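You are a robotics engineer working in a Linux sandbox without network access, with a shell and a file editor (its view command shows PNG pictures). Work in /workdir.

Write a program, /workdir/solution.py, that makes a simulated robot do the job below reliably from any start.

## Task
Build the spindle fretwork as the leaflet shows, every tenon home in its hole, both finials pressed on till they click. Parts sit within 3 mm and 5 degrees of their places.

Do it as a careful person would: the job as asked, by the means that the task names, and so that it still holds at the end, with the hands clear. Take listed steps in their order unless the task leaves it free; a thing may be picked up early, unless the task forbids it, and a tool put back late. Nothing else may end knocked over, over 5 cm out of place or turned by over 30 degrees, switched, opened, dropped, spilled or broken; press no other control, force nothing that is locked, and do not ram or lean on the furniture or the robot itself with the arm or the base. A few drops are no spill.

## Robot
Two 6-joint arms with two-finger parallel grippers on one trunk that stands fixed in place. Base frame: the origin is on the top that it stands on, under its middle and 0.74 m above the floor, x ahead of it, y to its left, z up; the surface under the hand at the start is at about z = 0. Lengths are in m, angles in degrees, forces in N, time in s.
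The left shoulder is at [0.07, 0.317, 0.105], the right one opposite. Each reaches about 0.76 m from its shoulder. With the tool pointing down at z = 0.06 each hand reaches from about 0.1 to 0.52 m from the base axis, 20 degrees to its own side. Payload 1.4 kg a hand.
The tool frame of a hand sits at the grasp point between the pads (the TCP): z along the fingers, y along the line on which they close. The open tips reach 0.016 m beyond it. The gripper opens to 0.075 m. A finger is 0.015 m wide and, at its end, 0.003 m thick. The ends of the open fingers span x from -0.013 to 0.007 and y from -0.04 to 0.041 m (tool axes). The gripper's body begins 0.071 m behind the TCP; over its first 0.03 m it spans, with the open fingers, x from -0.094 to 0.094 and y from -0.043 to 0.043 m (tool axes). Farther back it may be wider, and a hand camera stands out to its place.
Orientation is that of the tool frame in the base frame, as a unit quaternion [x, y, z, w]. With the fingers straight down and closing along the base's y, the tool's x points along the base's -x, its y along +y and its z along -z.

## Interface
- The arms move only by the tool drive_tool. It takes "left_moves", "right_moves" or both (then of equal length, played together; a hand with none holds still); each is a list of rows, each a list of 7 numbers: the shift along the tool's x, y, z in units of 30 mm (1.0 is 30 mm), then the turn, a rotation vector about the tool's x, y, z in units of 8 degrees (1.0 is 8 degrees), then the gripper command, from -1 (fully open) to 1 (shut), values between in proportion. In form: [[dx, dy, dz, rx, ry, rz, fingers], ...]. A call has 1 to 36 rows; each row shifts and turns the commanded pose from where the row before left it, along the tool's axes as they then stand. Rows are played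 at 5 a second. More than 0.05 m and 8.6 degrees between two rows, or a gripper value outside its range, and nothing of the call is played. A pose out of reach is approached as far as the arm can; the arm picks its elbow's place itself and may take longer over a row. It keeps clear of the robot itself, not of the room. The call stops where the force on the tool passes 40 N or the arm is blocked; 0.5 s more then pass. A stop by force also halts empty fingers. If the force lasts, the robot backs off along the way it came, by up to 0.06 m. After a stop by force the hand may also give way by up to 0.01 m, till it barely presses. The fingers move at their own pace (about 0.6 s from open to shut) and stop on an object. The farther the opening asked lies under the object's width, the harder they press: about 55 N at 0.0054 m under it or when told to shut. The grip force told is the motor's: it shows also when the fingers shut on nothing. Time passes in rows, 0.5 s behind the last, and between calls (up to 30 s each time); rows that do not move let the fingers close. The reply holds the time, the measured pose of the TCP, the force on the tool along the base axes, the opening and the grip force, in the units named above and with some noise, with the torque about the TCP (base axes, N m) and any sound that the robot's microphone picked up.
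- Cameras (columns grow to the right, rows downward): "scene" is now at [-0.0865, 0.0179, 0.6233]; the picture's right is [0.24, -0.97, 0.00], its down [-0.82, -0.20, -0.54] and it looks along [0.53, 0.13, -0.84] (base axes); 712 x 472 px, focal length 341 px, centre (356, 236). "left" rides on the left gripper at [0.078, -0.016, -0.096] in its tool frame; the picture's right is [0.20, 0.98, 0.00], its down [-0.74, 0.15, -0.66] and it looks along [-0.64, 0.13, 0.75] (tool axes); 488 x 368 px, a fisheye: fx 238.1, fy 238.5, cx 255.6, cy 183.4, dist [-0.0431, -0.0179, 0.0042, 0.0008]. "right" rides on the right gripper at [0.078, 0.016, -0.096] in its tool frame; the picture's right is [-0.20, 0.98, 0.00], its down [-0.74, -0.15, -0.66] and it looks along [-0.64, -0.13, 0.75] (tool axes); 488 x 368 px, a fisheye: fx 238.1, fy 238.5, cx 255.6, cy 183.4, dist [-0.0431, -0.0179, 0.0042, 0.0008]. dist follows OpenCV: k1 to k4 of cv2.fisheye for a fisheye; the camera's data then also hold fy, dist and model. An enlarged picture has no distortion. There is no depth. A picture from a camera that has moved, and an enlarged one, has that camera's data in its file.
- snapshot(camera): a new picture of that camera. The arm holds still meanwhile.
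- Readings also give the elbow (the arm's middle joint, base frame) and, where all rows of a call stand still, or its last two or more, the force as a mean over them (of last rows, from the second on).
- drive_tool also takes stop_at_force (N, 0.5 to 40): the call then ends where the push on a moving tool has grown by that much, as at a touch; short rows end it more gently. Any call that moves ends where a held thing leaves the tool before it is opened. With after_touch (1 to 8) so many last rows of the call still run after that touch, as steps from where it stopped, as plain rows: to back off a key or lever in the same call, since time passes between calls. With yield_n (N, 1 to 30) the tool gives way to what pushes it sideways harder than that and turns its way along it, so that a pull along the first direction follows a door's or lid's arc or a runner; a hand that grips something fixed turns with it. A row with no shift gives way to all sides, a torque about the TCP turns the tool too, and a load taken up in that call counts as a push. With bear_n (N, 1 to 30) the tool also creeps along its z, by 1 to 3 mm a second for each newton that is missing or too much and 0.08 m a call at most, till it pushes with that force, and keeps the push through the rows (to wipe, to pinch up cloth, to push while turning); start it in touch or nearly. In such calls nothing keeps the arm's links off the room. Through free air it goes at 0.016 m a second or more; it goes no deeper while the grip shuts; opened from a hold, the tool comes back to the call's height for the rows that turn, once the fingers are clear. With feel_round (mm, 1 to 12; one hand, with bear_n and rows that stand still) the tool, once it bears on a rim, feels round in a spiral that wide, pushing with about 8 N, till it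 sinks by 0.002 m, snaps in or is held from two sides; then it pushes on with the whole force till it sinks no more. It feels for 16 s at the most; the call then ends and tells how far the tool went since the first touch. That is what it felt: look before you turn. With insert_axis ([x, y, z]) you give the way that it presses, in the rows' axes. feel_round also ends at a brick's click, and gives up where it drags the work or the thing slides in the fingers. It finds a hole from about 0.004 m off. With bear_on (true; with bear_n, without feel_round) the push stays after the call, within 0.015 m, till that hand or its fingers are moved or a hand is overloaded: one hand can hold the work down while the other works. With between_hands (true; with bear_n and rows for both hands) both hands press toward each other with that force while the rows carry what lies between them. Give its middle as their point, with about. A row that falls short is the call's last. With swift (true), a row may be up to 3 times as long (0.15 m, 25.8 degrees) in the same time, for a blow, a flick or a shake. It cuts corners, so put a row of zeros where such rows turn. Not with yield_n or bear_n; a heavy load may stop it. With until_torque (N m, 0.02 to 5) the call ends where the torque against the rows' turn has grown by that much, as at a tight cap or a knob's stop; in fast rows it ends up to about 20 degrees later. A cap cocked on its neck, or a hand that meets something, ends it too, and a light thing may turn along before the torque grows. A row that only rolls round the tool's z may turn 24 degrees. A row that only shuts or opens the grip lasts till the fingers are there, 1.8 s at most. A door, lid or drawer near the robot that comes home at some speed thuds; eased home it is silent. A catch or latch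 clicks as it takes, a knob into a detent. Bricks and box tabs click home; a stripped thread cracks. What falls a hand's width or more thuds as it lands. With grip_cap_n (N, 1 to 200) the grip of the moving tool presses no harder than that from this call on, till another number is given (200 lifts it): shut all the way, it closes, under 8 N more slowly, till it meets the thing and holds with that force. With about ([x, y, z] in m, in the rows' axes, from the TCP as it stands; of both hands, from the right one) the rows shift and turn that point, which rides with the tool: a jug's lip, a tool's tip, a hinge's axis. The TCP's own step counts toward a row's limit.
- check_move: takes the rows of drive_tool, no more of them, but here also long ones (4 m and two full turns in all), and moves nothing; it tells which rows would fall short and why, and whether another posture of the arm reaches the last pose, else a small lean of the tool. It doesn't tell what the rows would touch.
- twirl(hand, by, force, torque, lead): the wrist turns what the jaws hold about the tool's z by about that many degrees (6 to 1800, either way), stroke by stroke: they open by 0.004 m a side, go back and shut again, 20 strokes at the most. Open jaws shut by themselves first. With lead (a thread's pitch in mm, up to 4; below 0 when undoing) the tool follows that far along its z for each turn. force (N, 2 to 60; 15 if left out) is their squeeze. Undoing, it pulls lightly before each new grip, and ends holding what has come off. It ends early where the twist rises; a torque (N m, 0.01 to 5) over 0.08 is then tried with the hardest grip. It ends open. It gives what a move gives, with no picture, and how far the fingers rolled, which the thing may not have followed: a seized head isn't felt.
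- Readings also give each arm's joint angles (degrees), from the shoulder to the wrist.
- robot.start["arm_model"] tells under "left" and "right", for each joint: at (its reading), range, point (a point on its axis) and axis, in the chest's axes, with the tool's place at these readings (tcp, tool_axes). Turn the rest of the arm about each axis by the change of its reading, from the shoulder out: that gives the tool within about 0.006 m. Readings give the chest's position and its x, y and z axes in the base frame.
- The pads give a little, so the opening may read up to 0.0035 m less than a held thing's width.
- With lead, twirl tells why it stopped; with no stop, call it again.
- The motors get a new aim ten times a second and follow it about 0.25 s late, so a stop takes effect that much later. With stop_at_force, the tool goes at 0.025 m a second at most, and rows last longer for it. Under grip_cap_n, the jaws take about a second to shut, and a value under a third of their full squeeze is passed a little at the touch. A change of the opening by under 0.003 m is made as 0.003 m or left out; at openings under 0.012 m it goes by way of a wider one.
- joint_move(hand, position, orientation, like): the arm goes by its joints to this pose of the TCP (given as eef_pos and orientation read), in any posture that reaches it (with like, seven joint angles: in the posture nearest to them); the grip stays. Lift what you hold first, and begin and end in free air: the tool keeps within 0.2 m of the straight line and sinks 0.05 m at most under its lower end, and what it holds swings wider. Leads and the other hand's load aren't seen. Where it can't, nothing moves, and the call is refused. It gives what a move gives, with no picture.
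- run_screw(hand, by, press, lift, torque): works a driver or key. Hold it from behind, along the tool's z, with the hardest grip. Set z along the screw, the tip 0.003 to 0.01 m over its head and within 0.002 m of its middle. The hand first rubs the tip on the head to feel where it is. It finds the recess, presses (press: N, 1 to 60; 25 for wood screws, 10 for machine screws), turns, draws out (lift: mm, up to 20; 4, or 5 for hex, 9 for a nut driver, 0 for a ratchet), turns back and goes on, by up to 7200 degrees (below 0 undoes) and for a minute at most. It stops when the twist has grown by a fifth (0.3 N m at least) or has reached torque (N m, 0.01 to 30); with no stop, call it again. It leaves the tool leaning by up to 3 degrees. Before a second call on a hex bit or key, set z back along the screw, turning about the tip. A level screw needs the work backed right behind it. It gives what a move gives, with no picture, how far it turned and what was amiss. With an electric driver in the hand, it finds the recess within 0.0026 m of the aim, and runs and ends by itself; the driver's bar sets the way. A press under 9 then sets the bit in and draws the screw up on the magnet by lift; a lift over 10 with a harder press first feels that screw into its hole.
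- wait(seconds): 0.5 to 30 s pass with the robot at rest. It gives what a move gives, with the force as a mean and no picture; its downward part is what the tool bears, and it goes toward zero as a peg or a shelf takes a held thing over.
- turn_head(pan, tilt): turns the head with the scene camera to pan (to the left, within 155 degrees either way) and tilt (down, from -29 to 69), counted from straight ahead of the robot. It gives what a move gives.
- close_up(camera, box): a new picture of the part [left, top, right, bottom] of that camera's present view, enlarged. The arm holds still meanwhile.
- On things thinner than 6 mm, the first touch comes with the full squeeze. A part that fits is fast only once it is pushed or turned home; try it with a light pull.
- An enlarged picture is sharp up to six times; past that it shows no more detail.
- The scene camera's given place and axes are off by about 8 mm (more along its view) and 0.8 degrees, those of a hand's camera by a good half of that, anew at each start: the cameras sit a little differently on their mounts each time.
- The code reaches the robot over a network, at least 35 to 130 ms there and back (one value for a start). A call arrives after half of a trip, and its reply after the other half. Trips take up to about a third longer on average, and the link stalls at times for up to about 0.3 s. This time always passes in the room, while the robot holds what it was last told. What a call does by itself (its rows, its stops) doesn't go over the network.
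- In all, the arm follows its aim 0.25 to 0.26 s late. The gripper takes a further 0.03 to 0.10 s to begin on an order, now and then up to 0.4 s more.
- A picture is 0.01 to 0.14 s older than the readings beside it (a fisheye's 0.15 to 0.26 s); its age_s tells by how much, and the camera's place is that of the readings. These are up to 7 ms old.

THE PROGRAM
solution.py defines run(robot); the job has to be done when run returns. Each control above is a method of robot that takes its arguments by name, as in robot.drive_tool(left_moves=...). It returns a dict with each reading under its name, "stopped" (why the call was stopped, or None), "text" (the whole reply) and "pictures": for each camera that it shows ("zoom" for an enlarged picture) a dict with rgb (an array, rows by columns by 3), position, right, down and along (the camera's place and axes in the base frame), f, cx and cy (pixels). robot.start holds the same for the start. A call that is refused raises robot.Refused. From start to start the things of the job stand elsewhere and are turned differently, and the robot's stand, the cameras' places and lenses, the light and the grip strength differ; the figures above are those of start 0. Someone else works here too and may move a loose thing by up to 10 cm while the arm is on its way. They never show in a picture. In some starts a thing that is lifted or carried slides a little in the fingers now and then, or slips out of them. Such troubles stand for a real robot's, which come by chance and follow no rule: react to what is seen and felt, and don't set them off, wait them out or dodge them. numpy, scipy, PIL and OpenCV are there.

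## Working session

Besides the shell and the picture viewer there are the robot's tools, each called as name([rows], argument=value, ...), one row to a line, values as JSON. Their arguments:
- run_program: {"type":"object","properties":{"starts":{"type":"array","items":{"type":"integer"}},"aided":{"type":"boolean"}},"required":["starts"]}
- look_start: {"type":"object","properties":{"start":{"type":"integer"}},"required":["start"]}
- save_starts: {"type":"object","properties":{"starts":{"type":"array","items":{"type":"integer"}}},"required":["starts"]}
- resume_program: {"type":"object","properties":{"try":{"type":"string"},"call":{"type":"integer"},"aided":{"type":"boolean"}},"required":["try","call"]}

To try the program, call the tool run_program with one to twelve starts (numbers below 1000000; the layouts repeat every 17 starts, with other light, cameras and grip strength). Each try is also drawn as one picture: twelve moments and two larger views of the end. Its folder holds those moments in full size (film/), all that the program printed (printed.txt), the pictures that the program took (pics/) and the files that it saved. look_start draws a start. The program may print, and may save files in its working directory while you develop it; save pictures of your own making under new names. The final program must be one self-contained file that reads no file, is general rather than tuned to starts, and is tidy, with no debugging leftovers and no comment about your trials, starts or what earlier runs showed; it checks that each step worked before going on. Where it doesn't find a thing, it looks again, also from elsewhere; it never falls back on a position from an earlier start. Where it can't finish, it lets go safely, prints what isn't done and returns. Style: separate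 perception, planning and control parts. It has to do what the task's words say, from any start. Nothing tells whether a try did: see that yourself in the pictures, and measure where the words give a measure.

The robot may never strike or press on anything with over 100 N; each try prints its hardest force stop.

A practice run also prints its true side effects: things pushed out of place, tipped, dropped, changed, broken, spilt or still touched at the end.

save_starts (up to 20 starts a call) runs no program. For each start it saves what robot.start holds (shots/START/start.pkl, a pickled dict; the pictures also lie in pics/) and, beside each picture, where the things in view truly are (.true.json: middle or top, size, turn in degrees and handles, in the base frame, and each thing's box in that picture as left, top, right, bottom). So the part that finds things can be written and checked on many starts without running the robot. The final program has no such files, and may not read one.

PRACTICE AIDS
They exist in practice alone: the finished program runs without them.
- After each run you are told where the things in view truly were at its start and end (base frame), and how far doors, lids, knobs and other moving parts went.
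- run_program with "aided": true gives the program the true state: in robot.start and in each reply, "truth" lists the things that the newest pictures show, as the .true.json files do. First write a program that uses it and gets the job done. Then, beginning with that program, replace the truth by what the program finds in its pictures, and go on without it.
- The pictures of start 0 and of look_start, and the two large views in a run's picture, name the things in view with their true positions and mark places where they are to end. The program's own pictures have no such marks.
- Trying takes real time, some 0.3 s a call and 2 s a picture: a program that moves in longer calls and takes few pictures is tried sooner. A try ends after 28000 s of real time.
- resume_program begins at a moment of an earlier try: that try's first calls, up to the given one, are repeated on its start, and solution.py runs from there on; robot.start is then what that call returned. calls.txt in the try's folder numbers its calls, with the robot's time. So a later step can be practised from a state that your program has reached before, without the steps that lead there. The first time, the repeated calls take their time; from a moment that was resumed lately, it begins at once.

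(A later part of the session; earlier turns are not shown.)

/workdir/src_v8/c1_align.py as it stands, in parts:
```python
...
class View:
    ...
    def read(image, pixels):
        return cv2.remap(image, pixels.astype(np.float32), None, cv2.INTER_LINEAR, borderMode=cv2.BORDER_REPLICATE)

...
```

```bash
cd /workdir; cat src/f1_survey.py
```

```text
# ======================================================================================
# Control: looking around
# ======================================================================================

BARS = {"bottom rail": 1, "top rail": 1, "rack": 2}
KIT = collections.Counter(kind for kind, _ in STEPS)
TOUR = ((0, 35, 0.4), (35, 45, 0.3), (-30, 30, 0.3), (30, 45, 0.3), (-35, 55, 0.3), (20, 25, 0.35))


class Survey:
    """Moves the arms out of the scene camera's way, or their cameras about, to learn where everything is."""

    def __init__(self, robot):
        self.world = World(robot.start)
        self.eyes = Eyes(robot, self.world)
        self.finder, self.scene = Finder(self.eyes), self.world.cameras["scene"]
        self.hands = {side: Hand(robot, self.world, side) for side in SIDES}
        self.hand, self.unsorted = None, {}

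    def park(self):
        """Clears the scene camera's view; a held part stays over the table, and the long top rail where it is."""
        for hand in sorted(self.hands.values(), key=lambda hand: hand is not self.hand):
            if hand.held() is None:
                hand.park()
            elif hand.held().kind != "top rail":
                hand.travel_to(np.r_[SIDES[hand.side] * 50 * DEG, TUCKED[1:]])

    def use(self, side):
        """Makes way for that arm and, the first time, learns its errors."""
        for hand in self.hands.values():
            if hand.side != side:
                hand.park()
        self.hand = self.hands[side]
        if not self.hand.arm.learnt:
            self.learn_arm(self.hand)
            self.hand.arm.learnt = True
        return self.hand

    def sides_by_ease(self, target):
        """The arms to look at a spot with: the one that holds a part, else both, the handier one first."""
        return ([side for side, hand in self.hands.items() if hand.held()]
                or sorted(SIDES, key=lambda side: np.linalg.norm(target - arm_foot(side)) - 0.25 * self.world.arms[side].learnt))

    def view_from_hand(self, side, target, *wish):
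        """Takes a hand to where its camera sees the target; gives that camera, or None if there is no such place."""
        joints, known = plan_viewpoint(self.world, self.world.arms[side], target, *wish), self.world.arms[side].learnt
        if joints is None:
            return None
        hand = self.use(side)
        if not known:
            return self.view_from_hand(side, target, *wish)
        hand.travel_to(joints)
        return hand.camera

    def view_from_above(self, spot, distance, past=()):
        """The camera of whichever hand can look down on a spot of the table, or None."""
        cameras = (self.view_from_hand(side, spot, 0, 15, distance, past) for side in self.sides_by_ease(spot))
        return next(filter(None, cameras), None)

    def observe_bars(self, view, camera, target):
        bars = [bar for bar in self.world.all_on(TABLE) if bar.kind in BARS]
        for bar in sorted(bars, key=lambda bar: np.linalg.norm(bar.middle() - target)):
            self.eyes.observe(view, camera, bar)

    def learn_arm(self, hand):
        """Finds the errors of an arm and its camera by looking at the nearest rails and racks from several sides."""
        bars = [bar.middle() for bar in self.world.all_on(TABLE) if bar.kind in BARS]
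        bars.sort(key=lambda middle: np.linalg.norm(middle - arm_foot(hand.side)))
        for target, wish in zip(itertools.cycle(bars[:3]), TOUR):
            joints = plan_viewpoint(self.world, hand.arm, target, *wish)
            if joints is not None:
                hand.travel_to(joints)
                view = self.eyes.overview(hand.camera)
                self.eyes.observe_fingers(view, hand.camera)
                self.observe_bars(view, hand.camera, target)

    def outlooks(self, cells, unseen):
        """Cameras to look with: the scene camera with the arms in ever new places, and the hands' over the unseen cells."""
        yield self.scene
        self.park()
        yield self.scene
        spots = list(WORK_AREA[48::60, 40::64].reshape(-1, 3))
        for _ in range(14):
            interest = unseen * np.exp(np.minimum(Fence(self.world.ground).distance(cells), 0) / 0.08)
            if self.finder.leads:
                camera = self.view_from_above(self.finder.leads.pop(0), 0.3, self.world.things)
            else:
                camera = self.view_from_above(spots.pop(np.argmax((cdist(spots, cells) < 0.11) @ interest)), 0.35)
            if camera is not None:
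                yield camera
                yield self.scene

    def search(self, wanted):
        """Looks from one place after another till at least that many things of each kind are known."""
        def missing():
            return [kind for kind, count in wanted.items() if len(self.world.all_of(kind)) < count]

        cells = WORK_AREA[::4, ::4].reshape(-1, 3) + 12 * MM * UP
        unseen, fresh = np.ones(len(cells)), np.ones(len(cells), bool)
        for camera in self.outlooks(cells, unseen) if missing() else ():
            covered = camera.covers(carry(inverse(camera.pose()), cells))
            shown = unscreened(camera, cells, covered, self.world.screens(camera))
            if camera is self.scene and (shown & fresh).sum() < 20:
                continue
            view = self.eyes.overview(camera)
            if camera is self.scene:
                fresh &= ~shown
            else:
                self.observe_bars(view, camera, camera.pose()[:3, 3])
            unseen[shown & self.eyes.sample(view, camera, cells[None])[1][0]] *= 0.1
            self.find_bars(view, camera)
            self.finder.find_loose(view, camera, [kind for kind, count in KIT.items() if len(self.world.all_of(kind)) < count])
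            if not missing():
                break

    def find_bars(self, view, camera):
        for kind, count in BARS.items():
            for _ in range(count - len(self.world.all_of(kind))):
                bar = self.finder.find_bar(view, camera, kind)
                if bar is not None and kind == "rack":
                    self.doubt_holes(bar)

    def doubt_holes(self, rack):
        """All holes of a rack are to be looked at; till then those that seem free count as holding the thickest rod."""
        for hole in free_holes(self.world, rack):
            self.world.add("post", rack, pose(p=hole), IN_HOLE)
        self.unsorted.update({rod: [] for rod in self.world.all_on(rack)})

    def doubt(self, part):
        """A part was not seen where it should be."""
        if part.parent in self.world.all_of("rack"):
            self.doubt_holes(part.parent)
        else:
            self.world.forget(part)

    def look_closer(self, part):
        """Makes out a part on the table anew, from nearby."""
        spot = part.middle() - 12 * MM * UP
        camera = self.view_from_above(spot, 0.25, [thing for thing in self.world.things if thing is not part])
        if camera is not None:
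            self.world.forget(part)
            view = self.eyes.overview(camera)
            self.observe_bars(view, camera, spot)
            self.finder.find_loose(view, camera, [part.kind])

    def sort_rods(self):
        """Looks at the racks from the side to tell what stands in their doubtful holes."""
        for rack in self.world.all_of("rack"):
            rods, target = [rod for rod in self.world.all_on(rack) if rod in self.unsorted], rack.middle() + 60 * MM * UP
            for side, tilt, offset in itertools.product(self.sides_by_ease(target), (50, 35), (0, 35)):
                if all(is_clear(self.unsorted[rod]) for rod in rods):
                    break
                outward, across = target - arm_foot(side), rack.pose()[:3, 1]
                swing = np.arctan(np.cross(outward, across)[2] / (outward @ across + 1e-9)) / DEG
                camera = self.view_from_hand(side, target, np.clip(swing, -55, 55) - np.sign(swing) * offset, tilt, 0.35)
                view = camera and self.eyes.shoot(camera, np.concatenate([thing.outline() for thing in (rack, *rods)]))
                if view and self.eyes.observe(view, camera, rack, [slid(rack, 3, 2)]):
                    for rod in rods:
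                        self.unsorted[rod] += self.finder.rod_scores(view, camera, rod)
            if rods and not any(self.unsorted[rod] for rod in rods):
                self.world.forget(rack)
                raise Trouble("a rack is not where it was")
            for rod in rods:
                kind = rod_kind(self.unsorted.pop(rod))
                self.world.forget(rod)
                if kind is not None:
                    self.world.add(kind, rack, rod.place.value, IN_HOLE)

    def check_on(self, thing):
        """Forgets a thing that is gone from its spot; a bottom rail that carries parts is only let go for a newly found one."""
        view = self.eyes.shoot(self.scene, thing.outline(), 25 * MM)
        if view and self.eyes.observe(view, self.scene, thing, [slid(thing, 3, 2), slid(thing, 10, 6)]) is False:
            riders = self.world.riders(thing)
            self.world.forget(thing)
            if riders and thing.kind == "bottom rail":
                self.world.carry_over(riders, thing, self.finder.find_bar(self.eyes.overview(self.scene), self.scene, thing.kind))

    def find_frame(self):
        """Checks on what lies on the table and seeks the rails and racks that are not known."""
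        self.park()
        for thing in self.world.all_on(TABLE):
            self.check_on(thing)
        self.search(BARS)
        if not self.world.all_of("bottom rail"):
            raise Trouble("the bottom rail is not to be found")

    def find_kit(self):
        """Seeks whatever else is missing of the kit and notes what stands around it."""
        self.use(self.hand.side if self.hand else self.sides_by_ease(self.world.all_of("bottom rail")[0].middle())[0])
        self.sort_rods()
        self.search(KIT)
        self.finder.leads.clear()
        if any(len(self.world.all_of(kind)) < KIT[kind] for kind in RODS):
            for rack in self.world.all_of("rack"):
                self.doubt_holes(rack)
        self.sort_rods()
        self.park()
        self.finder.chart_clutter(self.eyes.overview(self.scene), self.scene)
```

```bash
cd /workdir; cat src/c3_eyes.py; grep -n "told" src/*.py exp/dev.py exp/watch.py
```

```text
# ======================================================================================
# Perception: looking at known things
# ======================================================================================

IN_HOLE = spread((0.2, 0.2, 0.1), (0.2, 0.2, 0.01))
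LEANING = respread(spread(0.1, (1.2, 1.2, 0)), pose(p=10 * MM * UP))


def on_table(shape, T, shift, turn):
    """The covariance of a shape at pose T that may have been slid (mm) and turned (degrees) on the table."""
    return respread(spread((shift, shift, 0), (0, 0, turn)), pose(T[:3, :3], -T[:3, :3] @ shape.middle))


def slid(thing, shift, turn):
    return on_table(thing.shape, thing.pose(), shift, turn)


def in_fingers(thing, shift, turn):
    """The covariance of a held thing that may have slid (mm) and swivelled (degrees) between the pads."""
    return respread(spread((shift, 0.05 * shift, shift), (0.1 * turn, turn, 0.1 * turn)), thing.place.value)


def unscreened(camera, points, chosen, screens):
    """Those of the chosen points (table frame) that no screen hides from the camera."""
    points, chosen = carry(inverse(camera.pose()), points), chosen.copy()
    for screen, T in screens:
        local = carry(inverse(T), points[chosen])
        chosen[chosen] = ~screen.hides(inverse(T)[:3, 3], local, 4 * MM) & (screen.distance(local) > 4 * MM)
    return chosen


def verdict(sightings):
    """True if any view showed a thing, else False if one should have, else None."""
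    return True if True in sightings else False if False in sightings else None


def upright_guesses(seat):
    """Where a part may be on the straight way into its seat: (kind, place on the seat's base, covariance)."""
    play = spread((0.3, 0.3, 3), (1.2, 1.2, 0.15))
    return [(seat.kind, shifted(seat.place, height * UP), play) for height in np.arange(0, seat.stroke + 3 * MM, 6 * MM)]


def askew_guesses(seat):
    """Where it may be otherwise: a ball cocked on the dowel's tip, or a rod leaning in the mouth of its hole."""
    if seat.kind == "ball":
        play = respread(spread((0.3, 0.3, 2), (9, 9, 0.15)), pose(p=9 * MM * UP))
        return [(seat.kind, shifted(seat.place, (seat.stroke - 10 * MM) * UP), play)]
    leans = itertools.product(((7, 4), (14, 9)), range(0, 360, 45)) if seat.kind in RODS else ()
    return [(seat.kind, seat.place @ pose(rot_exp(lean * DEG * heading(yaw * DEG))) @ pose(p=rise * MM * UP),
             spread((0.7, 0.7, 3), (3.5, 3.5, 0.15))) for (lean, rise), yaw in leans]


class Eyes:
    """Takes enlarged pictures and corrects the belief by them."""

    def __init__(self, robot, world):
        self.robot, self.world, self.belief = robot, world, world.belief

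    def shoot(self, camera, points, pad=8 * MM):
        """An enlarged picture of those of the points (table frame) that the camera covers, or None."""
        points = carry(inverse(camera.pose()), np.reshape(points, (-1, 3)))
        points = points[camera.covers(points)]
        if not len(points):
            return None
        pixels, pad = camera.pixels(points), pad * camera.lens["f"] / np.linalg.norm(points, axis=1, keepdims=True)
        return self.shoot_box(camera, (pixels - pad).min(0), (pixels + pad).max(0))

    def shoot_box(self, camera, low, high):
        middle, half = (low + high) / 2, np.maximum((high - low) / 2, camera.size / 16)
        box = np.r_[np.maximum(middle - half, 0), np.minimum(middle + half, camera.size)]
        picture = self.robot.close_up(camera=camera.name, box=[float(edge) for edge in box])["pictures"]["zoom"]
        if camera.balance is None:
            camera.balance = self.white_balance(View(picture, np.ones(3)), camera)
        return View(picture, camera.balance)

    def overview(self, camera):
        """A picture of as much of the work area as the camera has before it."""
        if camera.parent is TABLE:
            return self.shoot(camera, WORK_AREA[::10, ::10])
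        return self.shoot_box(camera, camera.size * (0.22, 0), camera.size * (0.82, 0.66))

    @staticmethod
    def sample(view, camera, points):
        """The colours at a grid of points in the table's frame, and which of them lie within the view."""
        points = carry(inverse(camera.pose()), points)
        pixels = view.project(points)
        return view.read(view.rgb, pixels), view.holds(pixels) & (points[..., 2] > 0.05)

    def white_balance(self, view, camera):
        """The gains that make the table grey: it is what most of the lighter part of the work area shows."""
        colours, shown = self.sample(view, camera, WORK_AREA[::3, ::3])
        shown = unscreened(camera, WORK_AREA[::3, ::3], shown, self.world.screens(camera))
        colours = colours[shown & (colours.max(-1) < 250)]
        if len(colours) < 50:
            return np.ones(3)
        lightness = colours.mean(1, keepdims=True) + 1
        return 1 / np.median((colours / lightness)[lightness[:, 0] >= np.percentile(lightness, 40)], axis=0)

    def fit(self, view, camera, thing, leeway=None):
        expected, cov = self.belief.predict(camera, thing)
        cov = cov + spread(0.3, 0.15) + (0 if leeway is None else leeway)
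        return align(view, thing.shape, expected, cov, self.world.screens(camera, thing))

    def try_out(self, view, camera, parent, guesses, screens):
        """The fit of each guess (kind, place on the parent, covariance), none of which is taken into the belief."""
        base, base_cov = self.belief.predict(camera, parent)
        return [align(view, SHAPES[kind], base @ place, respread(base_cov, place) + cov + spread(0.3, 0.15), screens)
                for kind, place, cov in guesses]

    def accept(self, camera, thing, fit):
        """Takes a fit into the belief, allowing for what the shapes and the edges cannot tell exactly."""
        sight = thing.shape.middle - inverse(fit.anchor)[:3, 3]
        floor = spread(0.08, 0.03 if isinstance(thing.shape, Bar) else 0.08 * 0.1 / thing.shape.reach)
        floor[:3, :3] += np.outer(sight, sight) * (0.0002 / thing.shape.reach ** 0.7) ** 2
        soften = np.linalg.inv(np.eye(6) + fit.information @ floor)
        self.belief.fuse(camera, thing, fit.anchor, soften @ fit.information, soften @ fit.pull)

    def observe(self, view, camera, thing, leeways=()):
        """Seeks the thing where it should be, then with each leeway. True or False: seen or not. None: out of sight."""
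        fits = []
        for leeway, wider in itertools.zip_longest((None, *leeways), leeways):
            fit = self.fit(view, camera, thing, leeway)
            if not fit.in_sight:
                return None
            if fit.good:
                rival = fit if wider is None or fit.quality > 0.8 else self.fit(view, camera, thing, wider)
                if rival.good and rival.quality > fit.quality + 0.1:
                    fit, leeway = rival, wider
                if leeway is not None:
                    self.belief.loosen(thing.place, leeway)
                self.accept(camera, thing, fit)
                return True
            fits.append(fit)
        if fits[0].fair and leeways and fits[0].quality > max(fit.quality for fit in fits) - 0.05:
            self.accept(camera, thing, fits[0])
            return True
        return False

    def observe_fingers(self, view, camera):
        """Finds how a hand's camera sits on its mount from the outline of the fully open fingers."""
        expected, cov = self.belief.predict(camera, camera.fingers)
        fit = align(view, camera.fingers.shape, expected, cov + spread(0.2, 0.1))
        if fit.good and fit.quality > 0.7:
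            self.accept(camera, camera.fingers, fit)

    def observe_setting(self, view, camera, base, part):
        """Takes the bearings from the bar that a base stands on and from what it carries near a part.

        Tells if any of that is seen; for a ball, only its dowel counts."""
        if base is TABLE:
            return True
        bar = base
        while bar.parent is not TABLE:
            bar = bar.parent
        riders = [rider for rider in self.world.riders(bar) if rider is not part]
        riders.sort(key=lambda rider: rider.shape.distance(carry(inverse(rider.pose()), [part.middle()]))[0])
        sightings = {rider: self.observe(view, camera, rider) for rider in riders[:None if isinstance(part.shape, Bar) else 3]}
        for thing in [bar] + [rider for rider, seen in sightings.items() if seen is False]:
            leeways = [slid(bar, 3, 2)] if thing is bar else [LEANING] if thing.kind in RODS else []
            sightings[thing] = self.observe(view, camera, thing, leeways)
        return sightings.get(base) if part.kind == "ball" else verdict(sightings.values())

    def gauge(self, view, camera, part, seat):
        """Finds how a part stands on its seat. True or False: seen or plainly not there. None: cannot tell."""
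        screens, rounds = self.world.screens(camera, part), []
        for guesses, least in ((upright_guesses(seat), 0.62), (askew_guesses(seat), 0.7)):
            rounds.append(self.try_out(view, camera, seat.base, guesses, screens))
            for fit, (_, place, play) in sorted(zip(rounds[-1], guesses), key=lambda pair: -pair[0].merit * pair[0].in_sight)[:1]:
                if fit.good and fit.quality > least:
                    self.belief.set_down(part, seat.base, place, play)
                    self.accept(camera, part, fit)
                    return True
        return False if all(fit.in_sight and fit.open_share > 0.4 and fit.quality < 0.4 for fit in rounds[0]) else None
src/c2_belief.py:194:    """A camera on a hand, or the scene camera on the table's frame, a little off its told place."""
src/c2_belief.py:200:        self.told = camera_pose(picture) if parent is TABLE else inverse(parent.reading()) @ camera_pose(picture)
src/c2_belief.py:201:        self.mount = belief.add(self.told, spread((6, 6, 13), 0.6) if parent is TABLE else spread((3.2, 3.2, 7), 0.35))
exp/dev.py:59:    log('cal',side,'off',a.offsets.value/DEG,sd[a.offsets.rows]/DEG,'mount',pose_log(inverse(c.told)@c.mount.value)/np.repeat([MM,DEG],3),sd[c.mount.rows][:3]/MM)
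```

```bash
cd /workdir; ls runs/034_start54 | head; awk '/#3[2-9][0-9] |#4[0-4][0-9] /' runs/034_start54/log.txt | cut -c1-170 | head -90
```

```text
calls.txt
film
film.png
log.txt
ov0005.jpg
ov0006.jpg
ov0007.jpg
ov0008.jpg
ov0009.jpg
ov0010.jpg
#324    fit l ball q0.80 n154 s0 d0.3/0.4 
#324 picked gap 28.1 off [-0.1  0.2 -0. ] axis 0.4
#324 put left ball tilt45 w29 merit -2.3 at [327.7 381.5  24.8] -> [327.8 380.9  13. ]
#326    fit l ball q0.77 n153 s0 d0.1/0.1 
#326    fit l ball+ q0.57 n187 s13 d9.0/0.2 
#334   push end 0.0 firm 4 most 6 -> 1.0 | 15.5:1N(-0,-0;0) 13.9:1N(-1,-1;0) 10.6:1N(1,1;0) 5.5:-0N(-0,0;0) -0.1:5N(-0,1;0) 0.1:4N(-0,1;0)
#336 == get_ready
#339    fit s bottom rail q0.95 n249 s1 d0.5/0.1 
#340    fit s top rail q0.98 n302 s0 d0.0/0.1 
#341    fit s rack q0.80 n249 s1 d0.4/0.4 
#341    fit s rack+ q0.80 n249 s1 d0.4/0.4 
#342    fit s rack q0.81 n80 s4 d0.9/0.5 
#343    fit s finial q0.99 n110 s0 d0.1/0.1 
#344    fit s ball q0.65 n85 s4 d5.8/0.2 
#344    fit s ball+ q0.65 n85 s2 d5.8/0.2 
#345    fit s finial q0.92 n145 s0 d0.1/0.1 
#345 search {}
#345 == review
#346    fit s bottom rail q0.92 n179 s1 d0.2/0.1 
#346    try s post q0.76 n160 s1 o0.99 [242.1 107.9  23.1]  
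#346   judge scene post True h [-0.2] tip [-0.1 -0.3] home True  TRUE [249. 118.  95.] tilt 0
#346    try s post q0.90 n138 s0 o0.95 [254.8 408.   23.4]  
#346   judge scene post True h [-0.2] tip [ 0.3 -0.3] home True  TRUE [259. 418.  95.] tilt 0
#346    try s spindle q0.92 n126 s0 o0.91 [246.2 208.1  23.6]  
#346   judge scene spindle True h [-0.1] tip [-0.1 -0.4] home True  TRUE [252. 218.  86.] tilt 0
#346    try s spindle q0.89 n114 s3 o0.90 [250.  308.6  23.9]  
#346   judge scene spindle True h [-0.] tip [ 0.6 -0.1] home True  TRUE [256. 319.  86.] tilt 0
#346    try s low dowel q0.84 n126 s0 o0.93 [244.1 158.1  24.8]  
#346   judge scene low dowel True h [0.2] tip [-0.2 -0.6] home True  TRUE [251. 168.  86.] tilt 0
#346    try s low dowel q0.87 n118 s0 o0.91 [252.5 358.1  24.4]  
#346   judge scene low dowel True h [0.1] tip [-0.3  0.1] home True  TRUE [257. 368.  86.] tilt 0
#346    try s high dowel q0.88 n126 s0 o0.91 [248.4 258.1  24.7]  
#346   judge scene high dowel True h [0.2] tip [ 0.2 -0.7] home True  TRUE [254. 268.  86.] tilt 0
#346    try s ball q0.18 n38 s0 o0.76 [244.4 158.4  67.6]  NO
#346    try s ball q0.09 n51 s5 o1.00 [242.2 159.6 167.2]  NO
#346   judge scene ball False h [0.] tip  home False  TRUE [332. 178.  14.] tilt 54
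#346 open [('ball', 2), ('ball', 4), ('ball', 6)]
#346 search {'ball': 1}
#348    try s finial q0.39 n93 s8 o1.00 [ -2.2 577.3  12. ] ball:0.14 fini:0.36 NO
#348    try s ball q0.34 n87 s2 o1.00 [ 38.4 574.7  14.9] fini:0.07 ball:0.33 NO
#349    try s finial q0.38 n110 s5 o1.00 [  5.4 626.1  12.1] ball:0.01 fini:0.37 NO
#349    try s ball q0.29 n44 s19 o0.50 [ 63.6 620.9  15.1] fini:0.16 ball:0.22 NO
#350    try s ball q0.91 n116 s0 o1.00 [129.4 -24.7  12.8] ball:0.91 fini:0.23 
#350    try s ball q0.98 n110 s2 o1.00 [128.7 -24.5  14.7] fini:0.29 ball:0.97 
#351    try s finial q0.31 n71 s9 o0.81 [291.  600.8  12. ] ball:0.14 fini:0.28 NO
#351    try s ball q0.40 n69 s2 o0.83 [287.8 576.1  14.9] fini:0.20 ball:0.39 NO
#352    try s finial q0.30 n39 s11 o0.51 [269.3 651.5  12.1] ball:0.16 fini:0.26 NO
#352    try s ball q0.39 n67 s7 o0.82 [288.2 632.   14.9] fini:0.16 ball:0.36 NO
#353    try s finial q0.26 n86 s4 o1.00 [ 406.9 -277.2   12.4] ball:0.16 fini:0.24 NO
#353    try s ball q0.36 n87 s5 o1.00 [ 406.  -266.6   15. ] fini:0.17 ball:0.34 NO
#354    try s finial q0.47 n127 s6 o1.00 [ 453.9 -262.9   11.8] ball:0.27 fini:0.45 NO
#354    try s finial q0.45 n82 s1 o1.00 [ 464.6 -268.7    0.3] fini:0.45 ball:0.43 NO
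#354 learn right
#357    fit r rack q0.98 n123 s5 d23.6/1.7 
#357    fit r top rail q0.83 n141 s9 d4.4/1.0 
#357    fit r bottom rail q0.84 n53 s0 d0.2/0.0 
#357    fit r rack q0.51 n49 s1 d0.2/0.1 NO
#359    fit r bottom rail q0.93 n49 s6 d6.9/0.6 
#359    fit r top rail q0.97 n159 s5 d1.6/0.5 
#359    fit r rack q0.68 n74 s2 d0.5/0.1 
#361    fit r top rail q0.97 n150 s2 d3.2/0.4 
#361    fit r bottom rail q0.90 n42 s2 d0.9/0.1 
#361    fit r rack q0.88 n28 s1 d0.3/0.2 
#361    fit r rack q0.95 n29 s2 d0.7/0.1 
#363    fit r rack q0.99 n123 s1 d0.2/0.4 
#363    fit r top rail q0.79 n150 s3 d1.4/0.2 
#363    fit r bottom rail q0.82 n45 s1 d0.2/0.1 
#363    fit r rack q0.53 n55 s2 d0.6/0.1 NO
#365    fit r bottom rail q0.87 n67 s2 d1.3/0.3 
#365    fit r top rail q0.96 n130 s2 d0.9/0.1 
#365    fit r rack q0.74 n65 s2 d0.6/0.1 
#367    fit r top rail q0.92 n165 s1 d2.0/0.2 
#367    fit r bottom rail q0.79 n43 s12 d1.7/0.7 
#367    fit r rack q0.72 n56 s11 d1.6/0.6 
#367 cal right off [-0.4 -0.  -1.   2.5 -1.1 -0. ] [0.4 0.4 0.9 0.7 0.3 0.3] mount [ 2.7 -5.5  1.1  0.1 -0.  -0.2] [0.5 0.6 0.6]
#369    fit r rack q0.91 n126 s2 d1.5/0.3 
#369    fit r bottom rail q0.88 n65 s2 d1.2/0.2 
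#369    fit r top rail q0.92 n153 s0 d0.2/0.1 
#369    fit r rack q0.67 n70 s1 d0.3/0.1 
#370    try r finial q0.44 n42 s2 o0.65 [ 97.  597.9  11.9] ball:0.16 fini:0.43 NO
#370    try r ball q0.39 n42 s5 o0.89 [ 84.  596.7  14.9] fini:0.05 ball:0.37 NO
#371    try r finial q0.45 n49 s11 o0.91 [ 96.3 607.6  11.7] ball:0.14 fini:0.41 NO
#371    try r ball q0.44 n41 s22 o0.91 [ 87.4 603.2  14.6] fini:0.19 ball:0.36 NO
#373    try s finial q0.41 n93 s8 o1.00 [ -3.2 577.5  12. ] ball:0.01 fini:0.37 NO
#373    try s ball q0.36 n87 s2 o1.00 [ 36.6 574.7  14.9] fini:0.18 ball:0.35 NO
#374    try s finial q0.38 n110 s6 o1.00 [  3.7 623.3  12. ] ball:0.02 fini:0.36 NO
#374    try s ball q0.34 n45 s15 o0.50 [ 62.7 616.7  15. ] fini:0.14 ball:0.28 NO
#375    try s finial q0.30 n67 s6 o0.78 [289.4 600.   12.2] ball:0.17 fini:0.28 NO
#375    try s ball q0.43 n61 s8 o0.73 [286.6 573.4  15.1] fini:0.19 ball:0.40 NO
#376    try s finial q0.25 n132 s1 o1.00 [290.4 602.9  11.9] ball:0.17 fini:0.25 NO
```

```bash
cd /workdir; grep -E "try . ball" runs/034_start54/log.txt | awk '{n=substr($1,2)+0; if (n>=346) print}' | grep -E "\[ ?3[0-4][0-9]\.[0-9]? +3[6-9][0-9]" | cut -c1-140 | head -30; echo; grep -E "search|no ball|TROUBLE|trouble|== |^#[0-9]+ (put|picked)" runs/034_start54/log.txt | cut -c1-120 | sed -n 20,110p
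```

```text
#1275    try r ball q0.89 n81 s11 o0.79 [325.3 381.9  12.5] ball:0.85 fini:0.52 

#154 == advance spindle 5 t=280
#154 put left spindle tilt16 w14 merit -1.0 at [274.8 -31.  118.2] -> [252.9 306.7  24. ]
#177 == advance low dowel 2 t=316
#186 picked gap 8.6 off [ 0.3  0.1 -0.3] axis 0.2
#186 == advance low dowel 2 t=332
#186 put left low dowel tilt16 w10 merit -0.9 at [208.  -32.8 117.8] -> [246.3 156.4  24. ]
#208 == advance low dowel 6 t=368
#216 picked gap 8.6 off [-0.8 -0.  -3.4] axis 0.6
#216 == advance low dowel 6 t=384
#216 put left low dowel tilt16 w10 merit -0.9 at [123.7 509.7 121.4] -> [255.  356.2  24. ]
#242 == advance high dowel 4 t=424
#250 picked gap 8.6 off [-0.1 -0.  -0.1] axis 0.2
#250 == advance high dowel 4 t=440
#250 put left high dowel tilt16 w10 merit -0.9 at [342.  -29.4 119.1] -> [250.5 256.5  24. ]
#282 picked gap 28.1 off [ 0.4  0.1 -0.6] axis 2.0
#282 put left ball tilt45 w29 merit -1.5 at [119.2 -24.3  25. ] -> [117.8 -24.8  15. ]
#302 picked gap 28.5 off [-0.5  0.1  0.3] axis 0.5
#302 put left ball tilt36 w29 merit -3.2 at [323.4 169.   24.1] -> [324.3 169.   15. ]
#324 picked gap 28.1 off [-0.1  0.2 -0. ] axis 0.4
#324 put left ball tilt45 w29 merit -2.3 at [327.7 381.5  24.8] -> [327.8 380.9  13. ]
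#336 == get_ready
#345 search {}
#345 == review
#346 search {'ball': 1}
#446 == advance ball 2 t=957
#446 == advance ball 2 t=957
#449 TROUBLE in pick the ball lies otherwise than it seemed
#449 == get_ready
#459 search {}
#459 == review
#460 search {'ball': 2}
#557 search {'ball': 2}
#641 == advance ball 2 t=1645
#641 == advance ball 2 t=1645
#650 picked gap 26.9 off [-0.6 -0.  -0.7] axis 1.1
#650 put left ball tilt36 w29 merit -2.0 at [327.6 166.5  30.6] -> [130.   90.   14.6]
#662 == advance ball 2 t=1702
#670 picked gap 26.5 off [ 2.1  0.1 -1. ] axis 0.3
#670 == advance ball 2 t=1716
#670 put left ball tilt20 w29 merit -1.4 at [132.1  95.   24.6] -> [245.2 156.5  67.2]
#708 == advance ball 2 t=1783
#747 == advance ball 4 t=1862
#760 picked gap 28.5 off [-0.7  0.1 -0.6] axis 0.5
#760 put right ball tilt65 w29 merit -1.9 at [131.  -25.3  29.6] -> [130.  60.  15.]
#772 == advance ball 4 t=1951
#784 picked gap 26.5 off [0.1 0.2 0.2] axis 0.1
#784 put left ball tilt55 w29 merit -1.5 at [128.3  60.6  28.7] -> [130.   90.   14.6]
#797 == advance ball 4 t=2026
#805 picked gap 28.5 off [ 0.5  0.  -0.1] axis 0.2
#805 == advance ball 4 t=2039
#805 put left ball tilt20 w29 merit -1.0 at [133.   92.   24.4] -> [249.7 256.  109.2]
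#844 == advance ball 4 t=2109
#876 == advance ball 6 t=2162
#876 TROUBLE in advance no ball is to be found
#876 == get_ready
#884 search {}
#884 == review
#885 search {'ball': 2}
#971 == advance ball 6 t=2498
#971 == advance ball 6 t=2498
#971 TROUBLE in advance no ball is to be found
#971 == get_ready
#977 search {}
#977 == review
#978 search {'ball': 2}
#1058 search {'ball': 2}
#1138 == advance ball 6 t=3070
#1138 == advance ball 6 t=3070
#1138 TROUBLE in advance no ball is to be found
#1138 == get_ready
#1145 search {}
#1145 == review
#1146 search {'ball': 2}
#1234 search {'ball': 2}
#1275 == advance ball 6 t=3550
#1284 picked gap 22.6 off [-0.1 -0.  -1.7] axis 1.1
#1284 put right finial tilt-83 w24 merit -1.8 at [147.  192.7  25.5] -> [109.5 -90.   12. ]
#1297 == advance ball 6 t=3618
#1309 picked gap 26.5 off [ 0.9  0.1 -0.6] axis 0.1
#1309 == advance ball 6 t=3651
#1309 put left ball tilt20 w29 merit -1.8 at [325.6 380.9  24.4] -> [252.6 356.6  67.2]
#1350 == advance ball 6 t=3722
```

```bash
cd /workdir; cat exp/e42.py; cat exp/mont.py; cat exp/raw.py
```

```text
_adv2=Job.advance
TIPPED=[]
class Done(Exception): pass
def advance(self,kind,hole):
    if kind=='top rail': raise Done()
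    if kind=='ball' and not TIPPED:
        TIPPED.append(1); rng=np.random.default_rng(int(self.world.free_parts('ball')[0].middle()[0]*1e5)); w=self.world; gone=[]
        for k,ball in enumerate(w.free_parts('ball')):
            for _ in range(40):
                lean=rng.uniform(45,83); rest=Seat('ball',TABLE,resting('ball',ball.middle()*[1,1,0],lean*DEG,rng.uniform(0,7),0,0)[1],12,0)
                plan=plan_transfer(w,self.survey.hand.arm,ball,ball.pose(),rest,grips_for('ball')+spare_grips('ball'))
                if plan: break
            if not plan: continue
            log('FORCE TIP',k,round(lean),ball.middle()/MM,rest.place[:3,2]*100)
            self.handling.pick(self.survey.hand,plan); self.put_down(self.survey.hand,[rest])
            if k==1: U=pose(p=[*ball.place.value[:2,3],.013]); w.belief.set_down(ball,TABLE,U,on_table(ball.shape,U,2,0)+spread(.3,.5))
            else: gone.append(ball)
        for ball in gone: w.forget(ball)
        raise Trouble('forced tipping done')
    _adv2(self,kind,hole)
Job.advance=advance
MOST_SETBACKS=9
def body(J):
    try: J.do()
    except Done: print('balls done')
def run(robot): main(robot,body)
import sys,os
from PIL import Image
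import numpy as np
def mont(files,out,cols=2,gain=1.0,size=None):
    ims=[Image.open(f).convert('RGB') if isinstance(f,str) else Image.fromarray(f) for f in files]
    if size: ims=[i.resize((size,int(size*i.height/i.width))) for i in ims]
    w=max(i.width for i in ims); h=max(i.height for i in ims); rows=(len(ims)+cols-1)//cols
    W=Image.new('RGB',(w*cols,h*rows))
    for j,im in enumerate(ims): W.paste(im,((j%cols)*w,(j//cols)*h))
    a=np.asarray(W)/255.
    Image.fromarray((a**(1/gain)*255).astype(np.uint8)).save(out)
def name(d,n):
    if n.isdigit(): return '%s/ov%04d.jpg'%(d,int(n))
    return f'{d}/{n}.png' if os.path.exists(f'{d}/{n}.png') else f'{d}/{n}.jpg'
if __name__=='__main__':
    d=sys.argv[1]; mont([name(d,n) for n in sys.argv[4:]],'/workdir/pics/m.png',int(sys.argv[2]),float(sys.argv[3]))
import glob,os
def raw(d,n):
    ov=sorted(int(os.path.basename(f)[2:6]) for f in glob.glob(d+'/ov*.jpg')); z=sorted(glob.glob(d+'/pics/*_zoom.png'),key=lambda f:int(os.path.basename(f).split('_')[0]))
    return z[ov.index(n)]
```

```bash
cd /workdir; awk '{n=substr($1,2)+0; if (n>=885 && n<=971) print}' runs/034_start54/log.txt | grep -E "fit . (top|bottom)" | awk '{print $1,$3}' | uniq | tr '\n' ' '; grep -n "" runs/034_start54/calls.txt | sed -n 886,892p | cut -c1-160; python3 - <<'E'
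import re
L=open('/workdir/runs/034_start54/calls.txt').read().splitlines()
for l in L:
    m=re.match(r'\s*(\d+)',l)
    if m and 885<=int(m.group(1))<=971 and 'close_up' in l and ('107' in l or 'right' in l or 'left' in l): print(l[:130])
E
```

```text
#885 s #897 r #904 l #906 l #919 l #923 r #926 r #941 r #946 l #956 r #960 l #969 l 886:886 2180.9 s close_up
887:887 2181.8 s close_up
888:888 2185.8 s close_up
889:889 2189.5 s close_up
890:890 2196.4 s drive_tool
891:891 2196.6 s close_up
892:892 2197.1 s close_up
```

```bash
cd /workdir; python3 exp/mont.py runs/034_start54 3 1.3 885 897 904 906 919 923 926 941 946 956 960 969; python3 -c "
from PIL import Image
i=Image.open('pics/m.png'); print(i.size); i.thumbnail((1800,1800)); i.save('pics/m.png')"
```

```text
(2136, 1952)
```

View /workdir/pics/m.png

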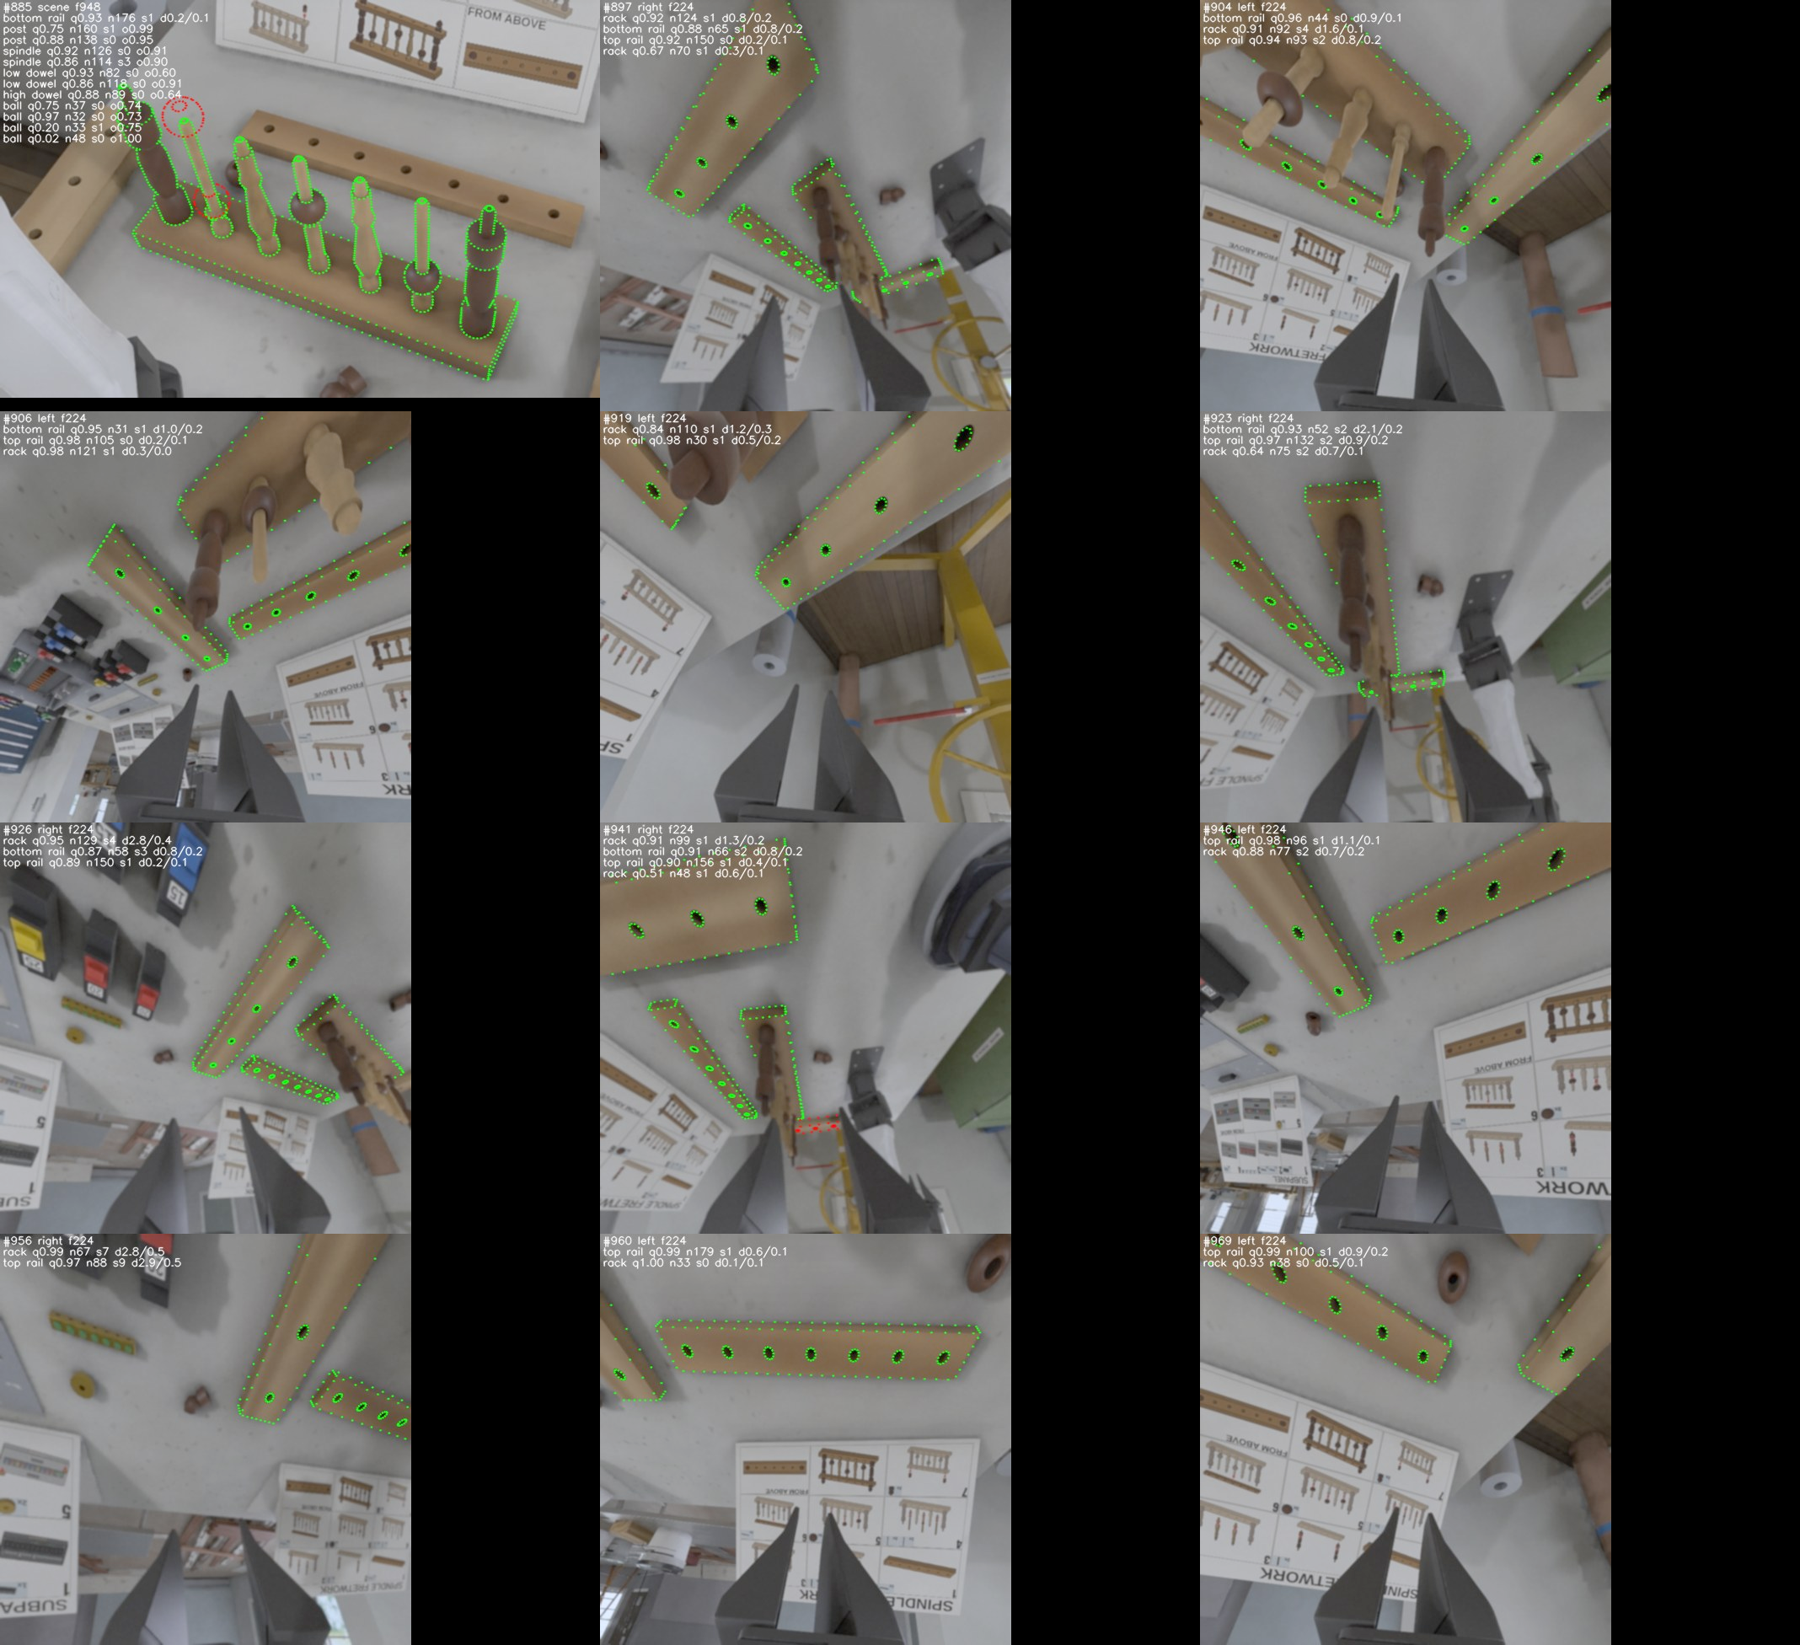

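```bash
cd /workdir; sed -n 185,296p src/c2_belief.py; grep -n "def plan_viewpoint" -A42 src/d_plan.py
```

```text
        centres, radii = arm_balls(self.side, joints + self.offsets.value, gap, load)
        return carry(self.footing(), centres), radii

    def body(self, joints=None):
        centres, radii = self.balls_at(self.joints if joints is None else joints, self.gap)
        return Cloud(np.c_[centres[0], radii])


class Camera:
    """A camera on a hand, or the scene camera on the table's frame, a little off its told place."""

    def __init__(self, belief, name, picture, parent):
        self.name, self.parent, self.lens = name, parent, picture
        self.size = np.array(picture["rgb"].shape[1::-1])
        self.balance = None
        self.told = camera_pose(picture) if parent is TABLE else inverse(parent.reading()) @ camera_pose(picture)
        self.mount = belief.add(self.told, spread((6, 6, 13), 0.6) if parent is TABLE else spread((3.2, 3.2, 7), 0.35))
        self.unknowns = parent.unknowns + (self.mount,)
        self.fingers = None if parent is TABLE else Thing("fingers", parent, belief.add(np.eye(4), spread((0.4, 0.3, 0.7), 0.15)))

    def pose(self):
        return self.parent.pose() @ self.mount.value

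    def pixels(self, points):
        """Where points of the camera's frame lie in its plain picture."""
        lens, aside = self.lens, np.linalg.norm(points[..., :2], axis=-1, keepdims=True) + 1e-9
        angle = np.arctan2(aside, points[..., 2:])
        if lens.get("model") == "fisheye":
            angle = np.minimum(angle, 80 * DEG)
            out = angle * (1 + sum(k * angle ** (2 * n + 2) for n, k in enumerate(lens["dist"])))
        else:
            out = np.tan(np.minimum(angle, 85 * DEG))
        return points[..., :2] / aside * out * lens["f"] + [lens["cx"], lens["cy"]]

    def covers(self, points):
        pixels = self.pixels(points)
        ahead = points[..., 2] > np.cos(52 * DEG) * np.linalg.norm(points, axis=-1)
        return ((pixels > 2) & (pixels < self.size - 2)).all(-1) & ahead


class Clutter:
    """Other things than the kit: they are taken to stand some way high on the marked cells of the work area."""

    HEIGHT = 80 * MM

    def __init__(self, marked):
        self.marked, self.middle, self.reach = marked, np.zeros(3), 2.0
        self.field = np.minimum(CELL * cv2.distanceTransform(np.uint8(~marked), cv2.DIST_L2, 5), 0.1)

    def distance(self, points):
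        cells = (points[:, :2] - WORK_AREA[0, 0, :2]) / CELL
        inside = np.clip(np.rint(cells), 0, np.array(self.field.shape) - 1).astype(int)
        aside = self.field[inside[:, 0], inside[:, 1]] + CELL * np.linalg.norm(cells - inside, axis=1)
        return np.hypot(aside, np.maximum(points[:, 2] - self.HEIGHT, 0))

    def without(self, spot):
        return Clutter(self.marked & (np.linalg.norm(WORK_AREA - spot, axis=-1) > 0.1))


class World:
    """The arms, the cameras, the things found so far, the spots that they have covered and the tool poses that failed."""

    def __init__(self, start):
        self.belief, self.things, self.ground, self.failures = Belief(), [], [], []
        self.clutter = Clutter(np.zeros(WORK_AREA.shape[:2], bool))
        self.arms = {side: Arm(self.belief, side, start) for side in SIDES}
        self.cameras = {name: Camera(self.belief, name, start["pictures"][name], self.arms.get(name, TABLE))
                        for name in ("scene", *SIDES)}

    def add(self, kind, parent, place, cov):
        self.things.append(Thing(kind, parent, self.belief.add(place, cov)))
        return self.things[-1]

    def forget(self, thing):
        self.things = [other for other in self.things if other is not thing and not other.rides_on(thing)]

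    def carry_over(self, riders, old, new):
        """Puts what rode on a bar on that bar as it was found anew, which may be end for end; failing that, as it was."""
        if new is None:
            self.things.append(old)
            new = old
        turn = pose(rot_z(np.pi if relative(old, new)[0, 0] < 0 else 0))
        for rider in riders:
            if rider.parent is old:
                rider.parent, rider.place.value = new, turn @ rider.place.value
        self.things += riders

    def all_of(self, *kinds):
        return [thing for thing in self.things if thing.kind in kinds]

    def all_on(self, parent):
        return [thing for thing in self.things if thing.parent is parent]

    def free_parts(self, kind):
        return [part for part in self.all_of(kind) if part.parent is TABLE or part.parent in self.all_of("rack")]

    def riders(self, frame):
        return [thing for thing in self.things if thing.rides_on(frame)]

    def screens(self, camera, but=None):
        """All that may block the view of that camera: (shape, pose in the camera's frame)."""
        back = inverse(camera.pose())
        return [(thing.shape, back @ thing.pose()) for thing in self.things if thing is not but] + self.arm_screens(camera)

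    def arm_screens(self, camera):
        back, found = inverse(camera.pose()), []
        for arm in self.arms.values():
            if arm is camera.parent:
                found += [(hull, back @ arm.pose()) for hull in finger_hulls(arm.gap)]
            else:
                found.append((arm.body(), back))
        return found
474:def plan_viewpoint(world, arm, target, swing_deg, tilt_deg, distance, past=(), lowest=0.24):
475-    """A posture, as near to the wish as can be, in which the hand's camera sees the target ahead of the fingers, past some things."""
476-    eye, outward = world.cameras[arm.side].mount.value[:3, 3], target - arm_foot(arm.side)
477-    obstacles, choices = Obstacles(world, arm, arm.gap), []
478-    for swing, tilt, away, aside in itertools.product(range(-75, 76, 15), range(15, 66, 10), np.arange(0.2, 0.6, 0.05), (0, 18)):
479-        R = rot_z(np.arctan2(outward[1], outward[0]) + swing * DEG) @ rot_y(np.pi - tilt * DEG)
480-        tool = pose(R, target - R @ (eye + away * rot_y(-(aside + 4) * DEG)[:, 2]))
481-        joints = arm.joints_at(tool) if tool[2, 3] >= lowest else None
482-        if joints is not None and joint_room(arm.side, joints) > 3 * DEG:
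483-            wish = np.array([(swing - swing_deg) / 20, (tilt - tilt_deg) / 20, (away - distance) / 0.08, 1 - aside / 18])
484-            choices.append((wish @ wish + 25 * hidden_share(past, carry(tool, eye), target), joints))
485-    for _, joints in sorted(choices, key=lambda choice: choice[0]):
486-        if (obstacles.clearance(joints)[:, 0] > (35 * MM, 0)).all():
487-            return joints
488-    return None
```

```bash
cd /workdir; awk '{n=substr($1,2)+0; if (n>=957 && n<=971) print}' runs/034_start54/log.txt | cut -c1-130 | head -40; sed -n 957,972p runs/034_start54/calls.txt | tr '\n' ';'
```

```text
#960    fit l top rail q0.99 n179 s1 d0.6/0.1 
#960    fit l rack q1.00 n33 s0 d0.1/0.1 
#962    fit l rack q0.83 n86 s2 d2.0/0.2 
#963    try l finial q0.40 n139 s12 o1.00 [ 197.  -360.2   10.8] ball:0.19 fini:0.36 NO
#963    try l ball q0.35 n95 s3 o1.00 [ 206.7 -346.4   15.4] fini:0.23 ball:0.34 NO
#964    try l finial q0.31 n98 s3 o1.00 [ 343.6 -296.7   11.7] ball:0.15 fini:0.30 NO
#964    try l ball q0.44 n86 s7 o1.00 [ 338.4 -277.9   15.5] fini:0.20 ball:0.41 NO
#965    try l finial q0.31 n106 s9 o1.00 [ 328.6 -320.7   12.6] ball:0.21 fini:0.28 NO
#965    try l ball q0.47 n85 s7 o1.00 [ 347.2 -294.7   15.1] fini:0.19 ball:0.44 NO
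#966    try l ball q0.32 n100 s6 o1.00 [ 347.9 -231.3   12.6] ball:0.29 fini:0.27 NO
#966    try l ball q0.46 n87 s7 o1.00 [ 341.  -229.6   14.4] fini:0.22 ball:0.43 NO
#967    try l finial q0.37 n70 s1 o1.00 [ 460.3 -289.    12.5] ball:0.25 fini:0.37 NO
#967    try l ball q0.59 n52 s6 o1.00 [ 463.6 -265.5   13.3] fini:0.33 ball:0.57 
#969    fit l top rail q0.99 n100 s1 d0.9/0.2 
#969    fit l rack q0.93 n38 s0 d0.5/0.1 
#971 RESULT bott 13, post 13, low  13, spin 13, high 13, spin 14, low  13, post 13, ball 13, MISSING drilled ball [0.33, 0.392, 0.
#971 == advance ball 6 t=2498
#971 == advance ball 6 t=2498
#971 TROUBLE in advance no ball is to be found
#971 == get_ready
957 2451.4 s drive_tool;958 2452.7 s drive_tool;959 2460.2 s drive_tool;960 2460.4 s close_up;961 2464.9 s drive_tool;962 2465.1 s close_up;963 2465.6 s close_up;964 2469.5 s close_up;965 2473.7 s close_up;966 2477.9 s close_up;967 2482.2 s close_up;968 2490.4 s drive_tool;969 2490.6 s close_up;970 2497.9 s drive_tool;971 2498.0 s close_up;972 2501.1 s close_up;
```

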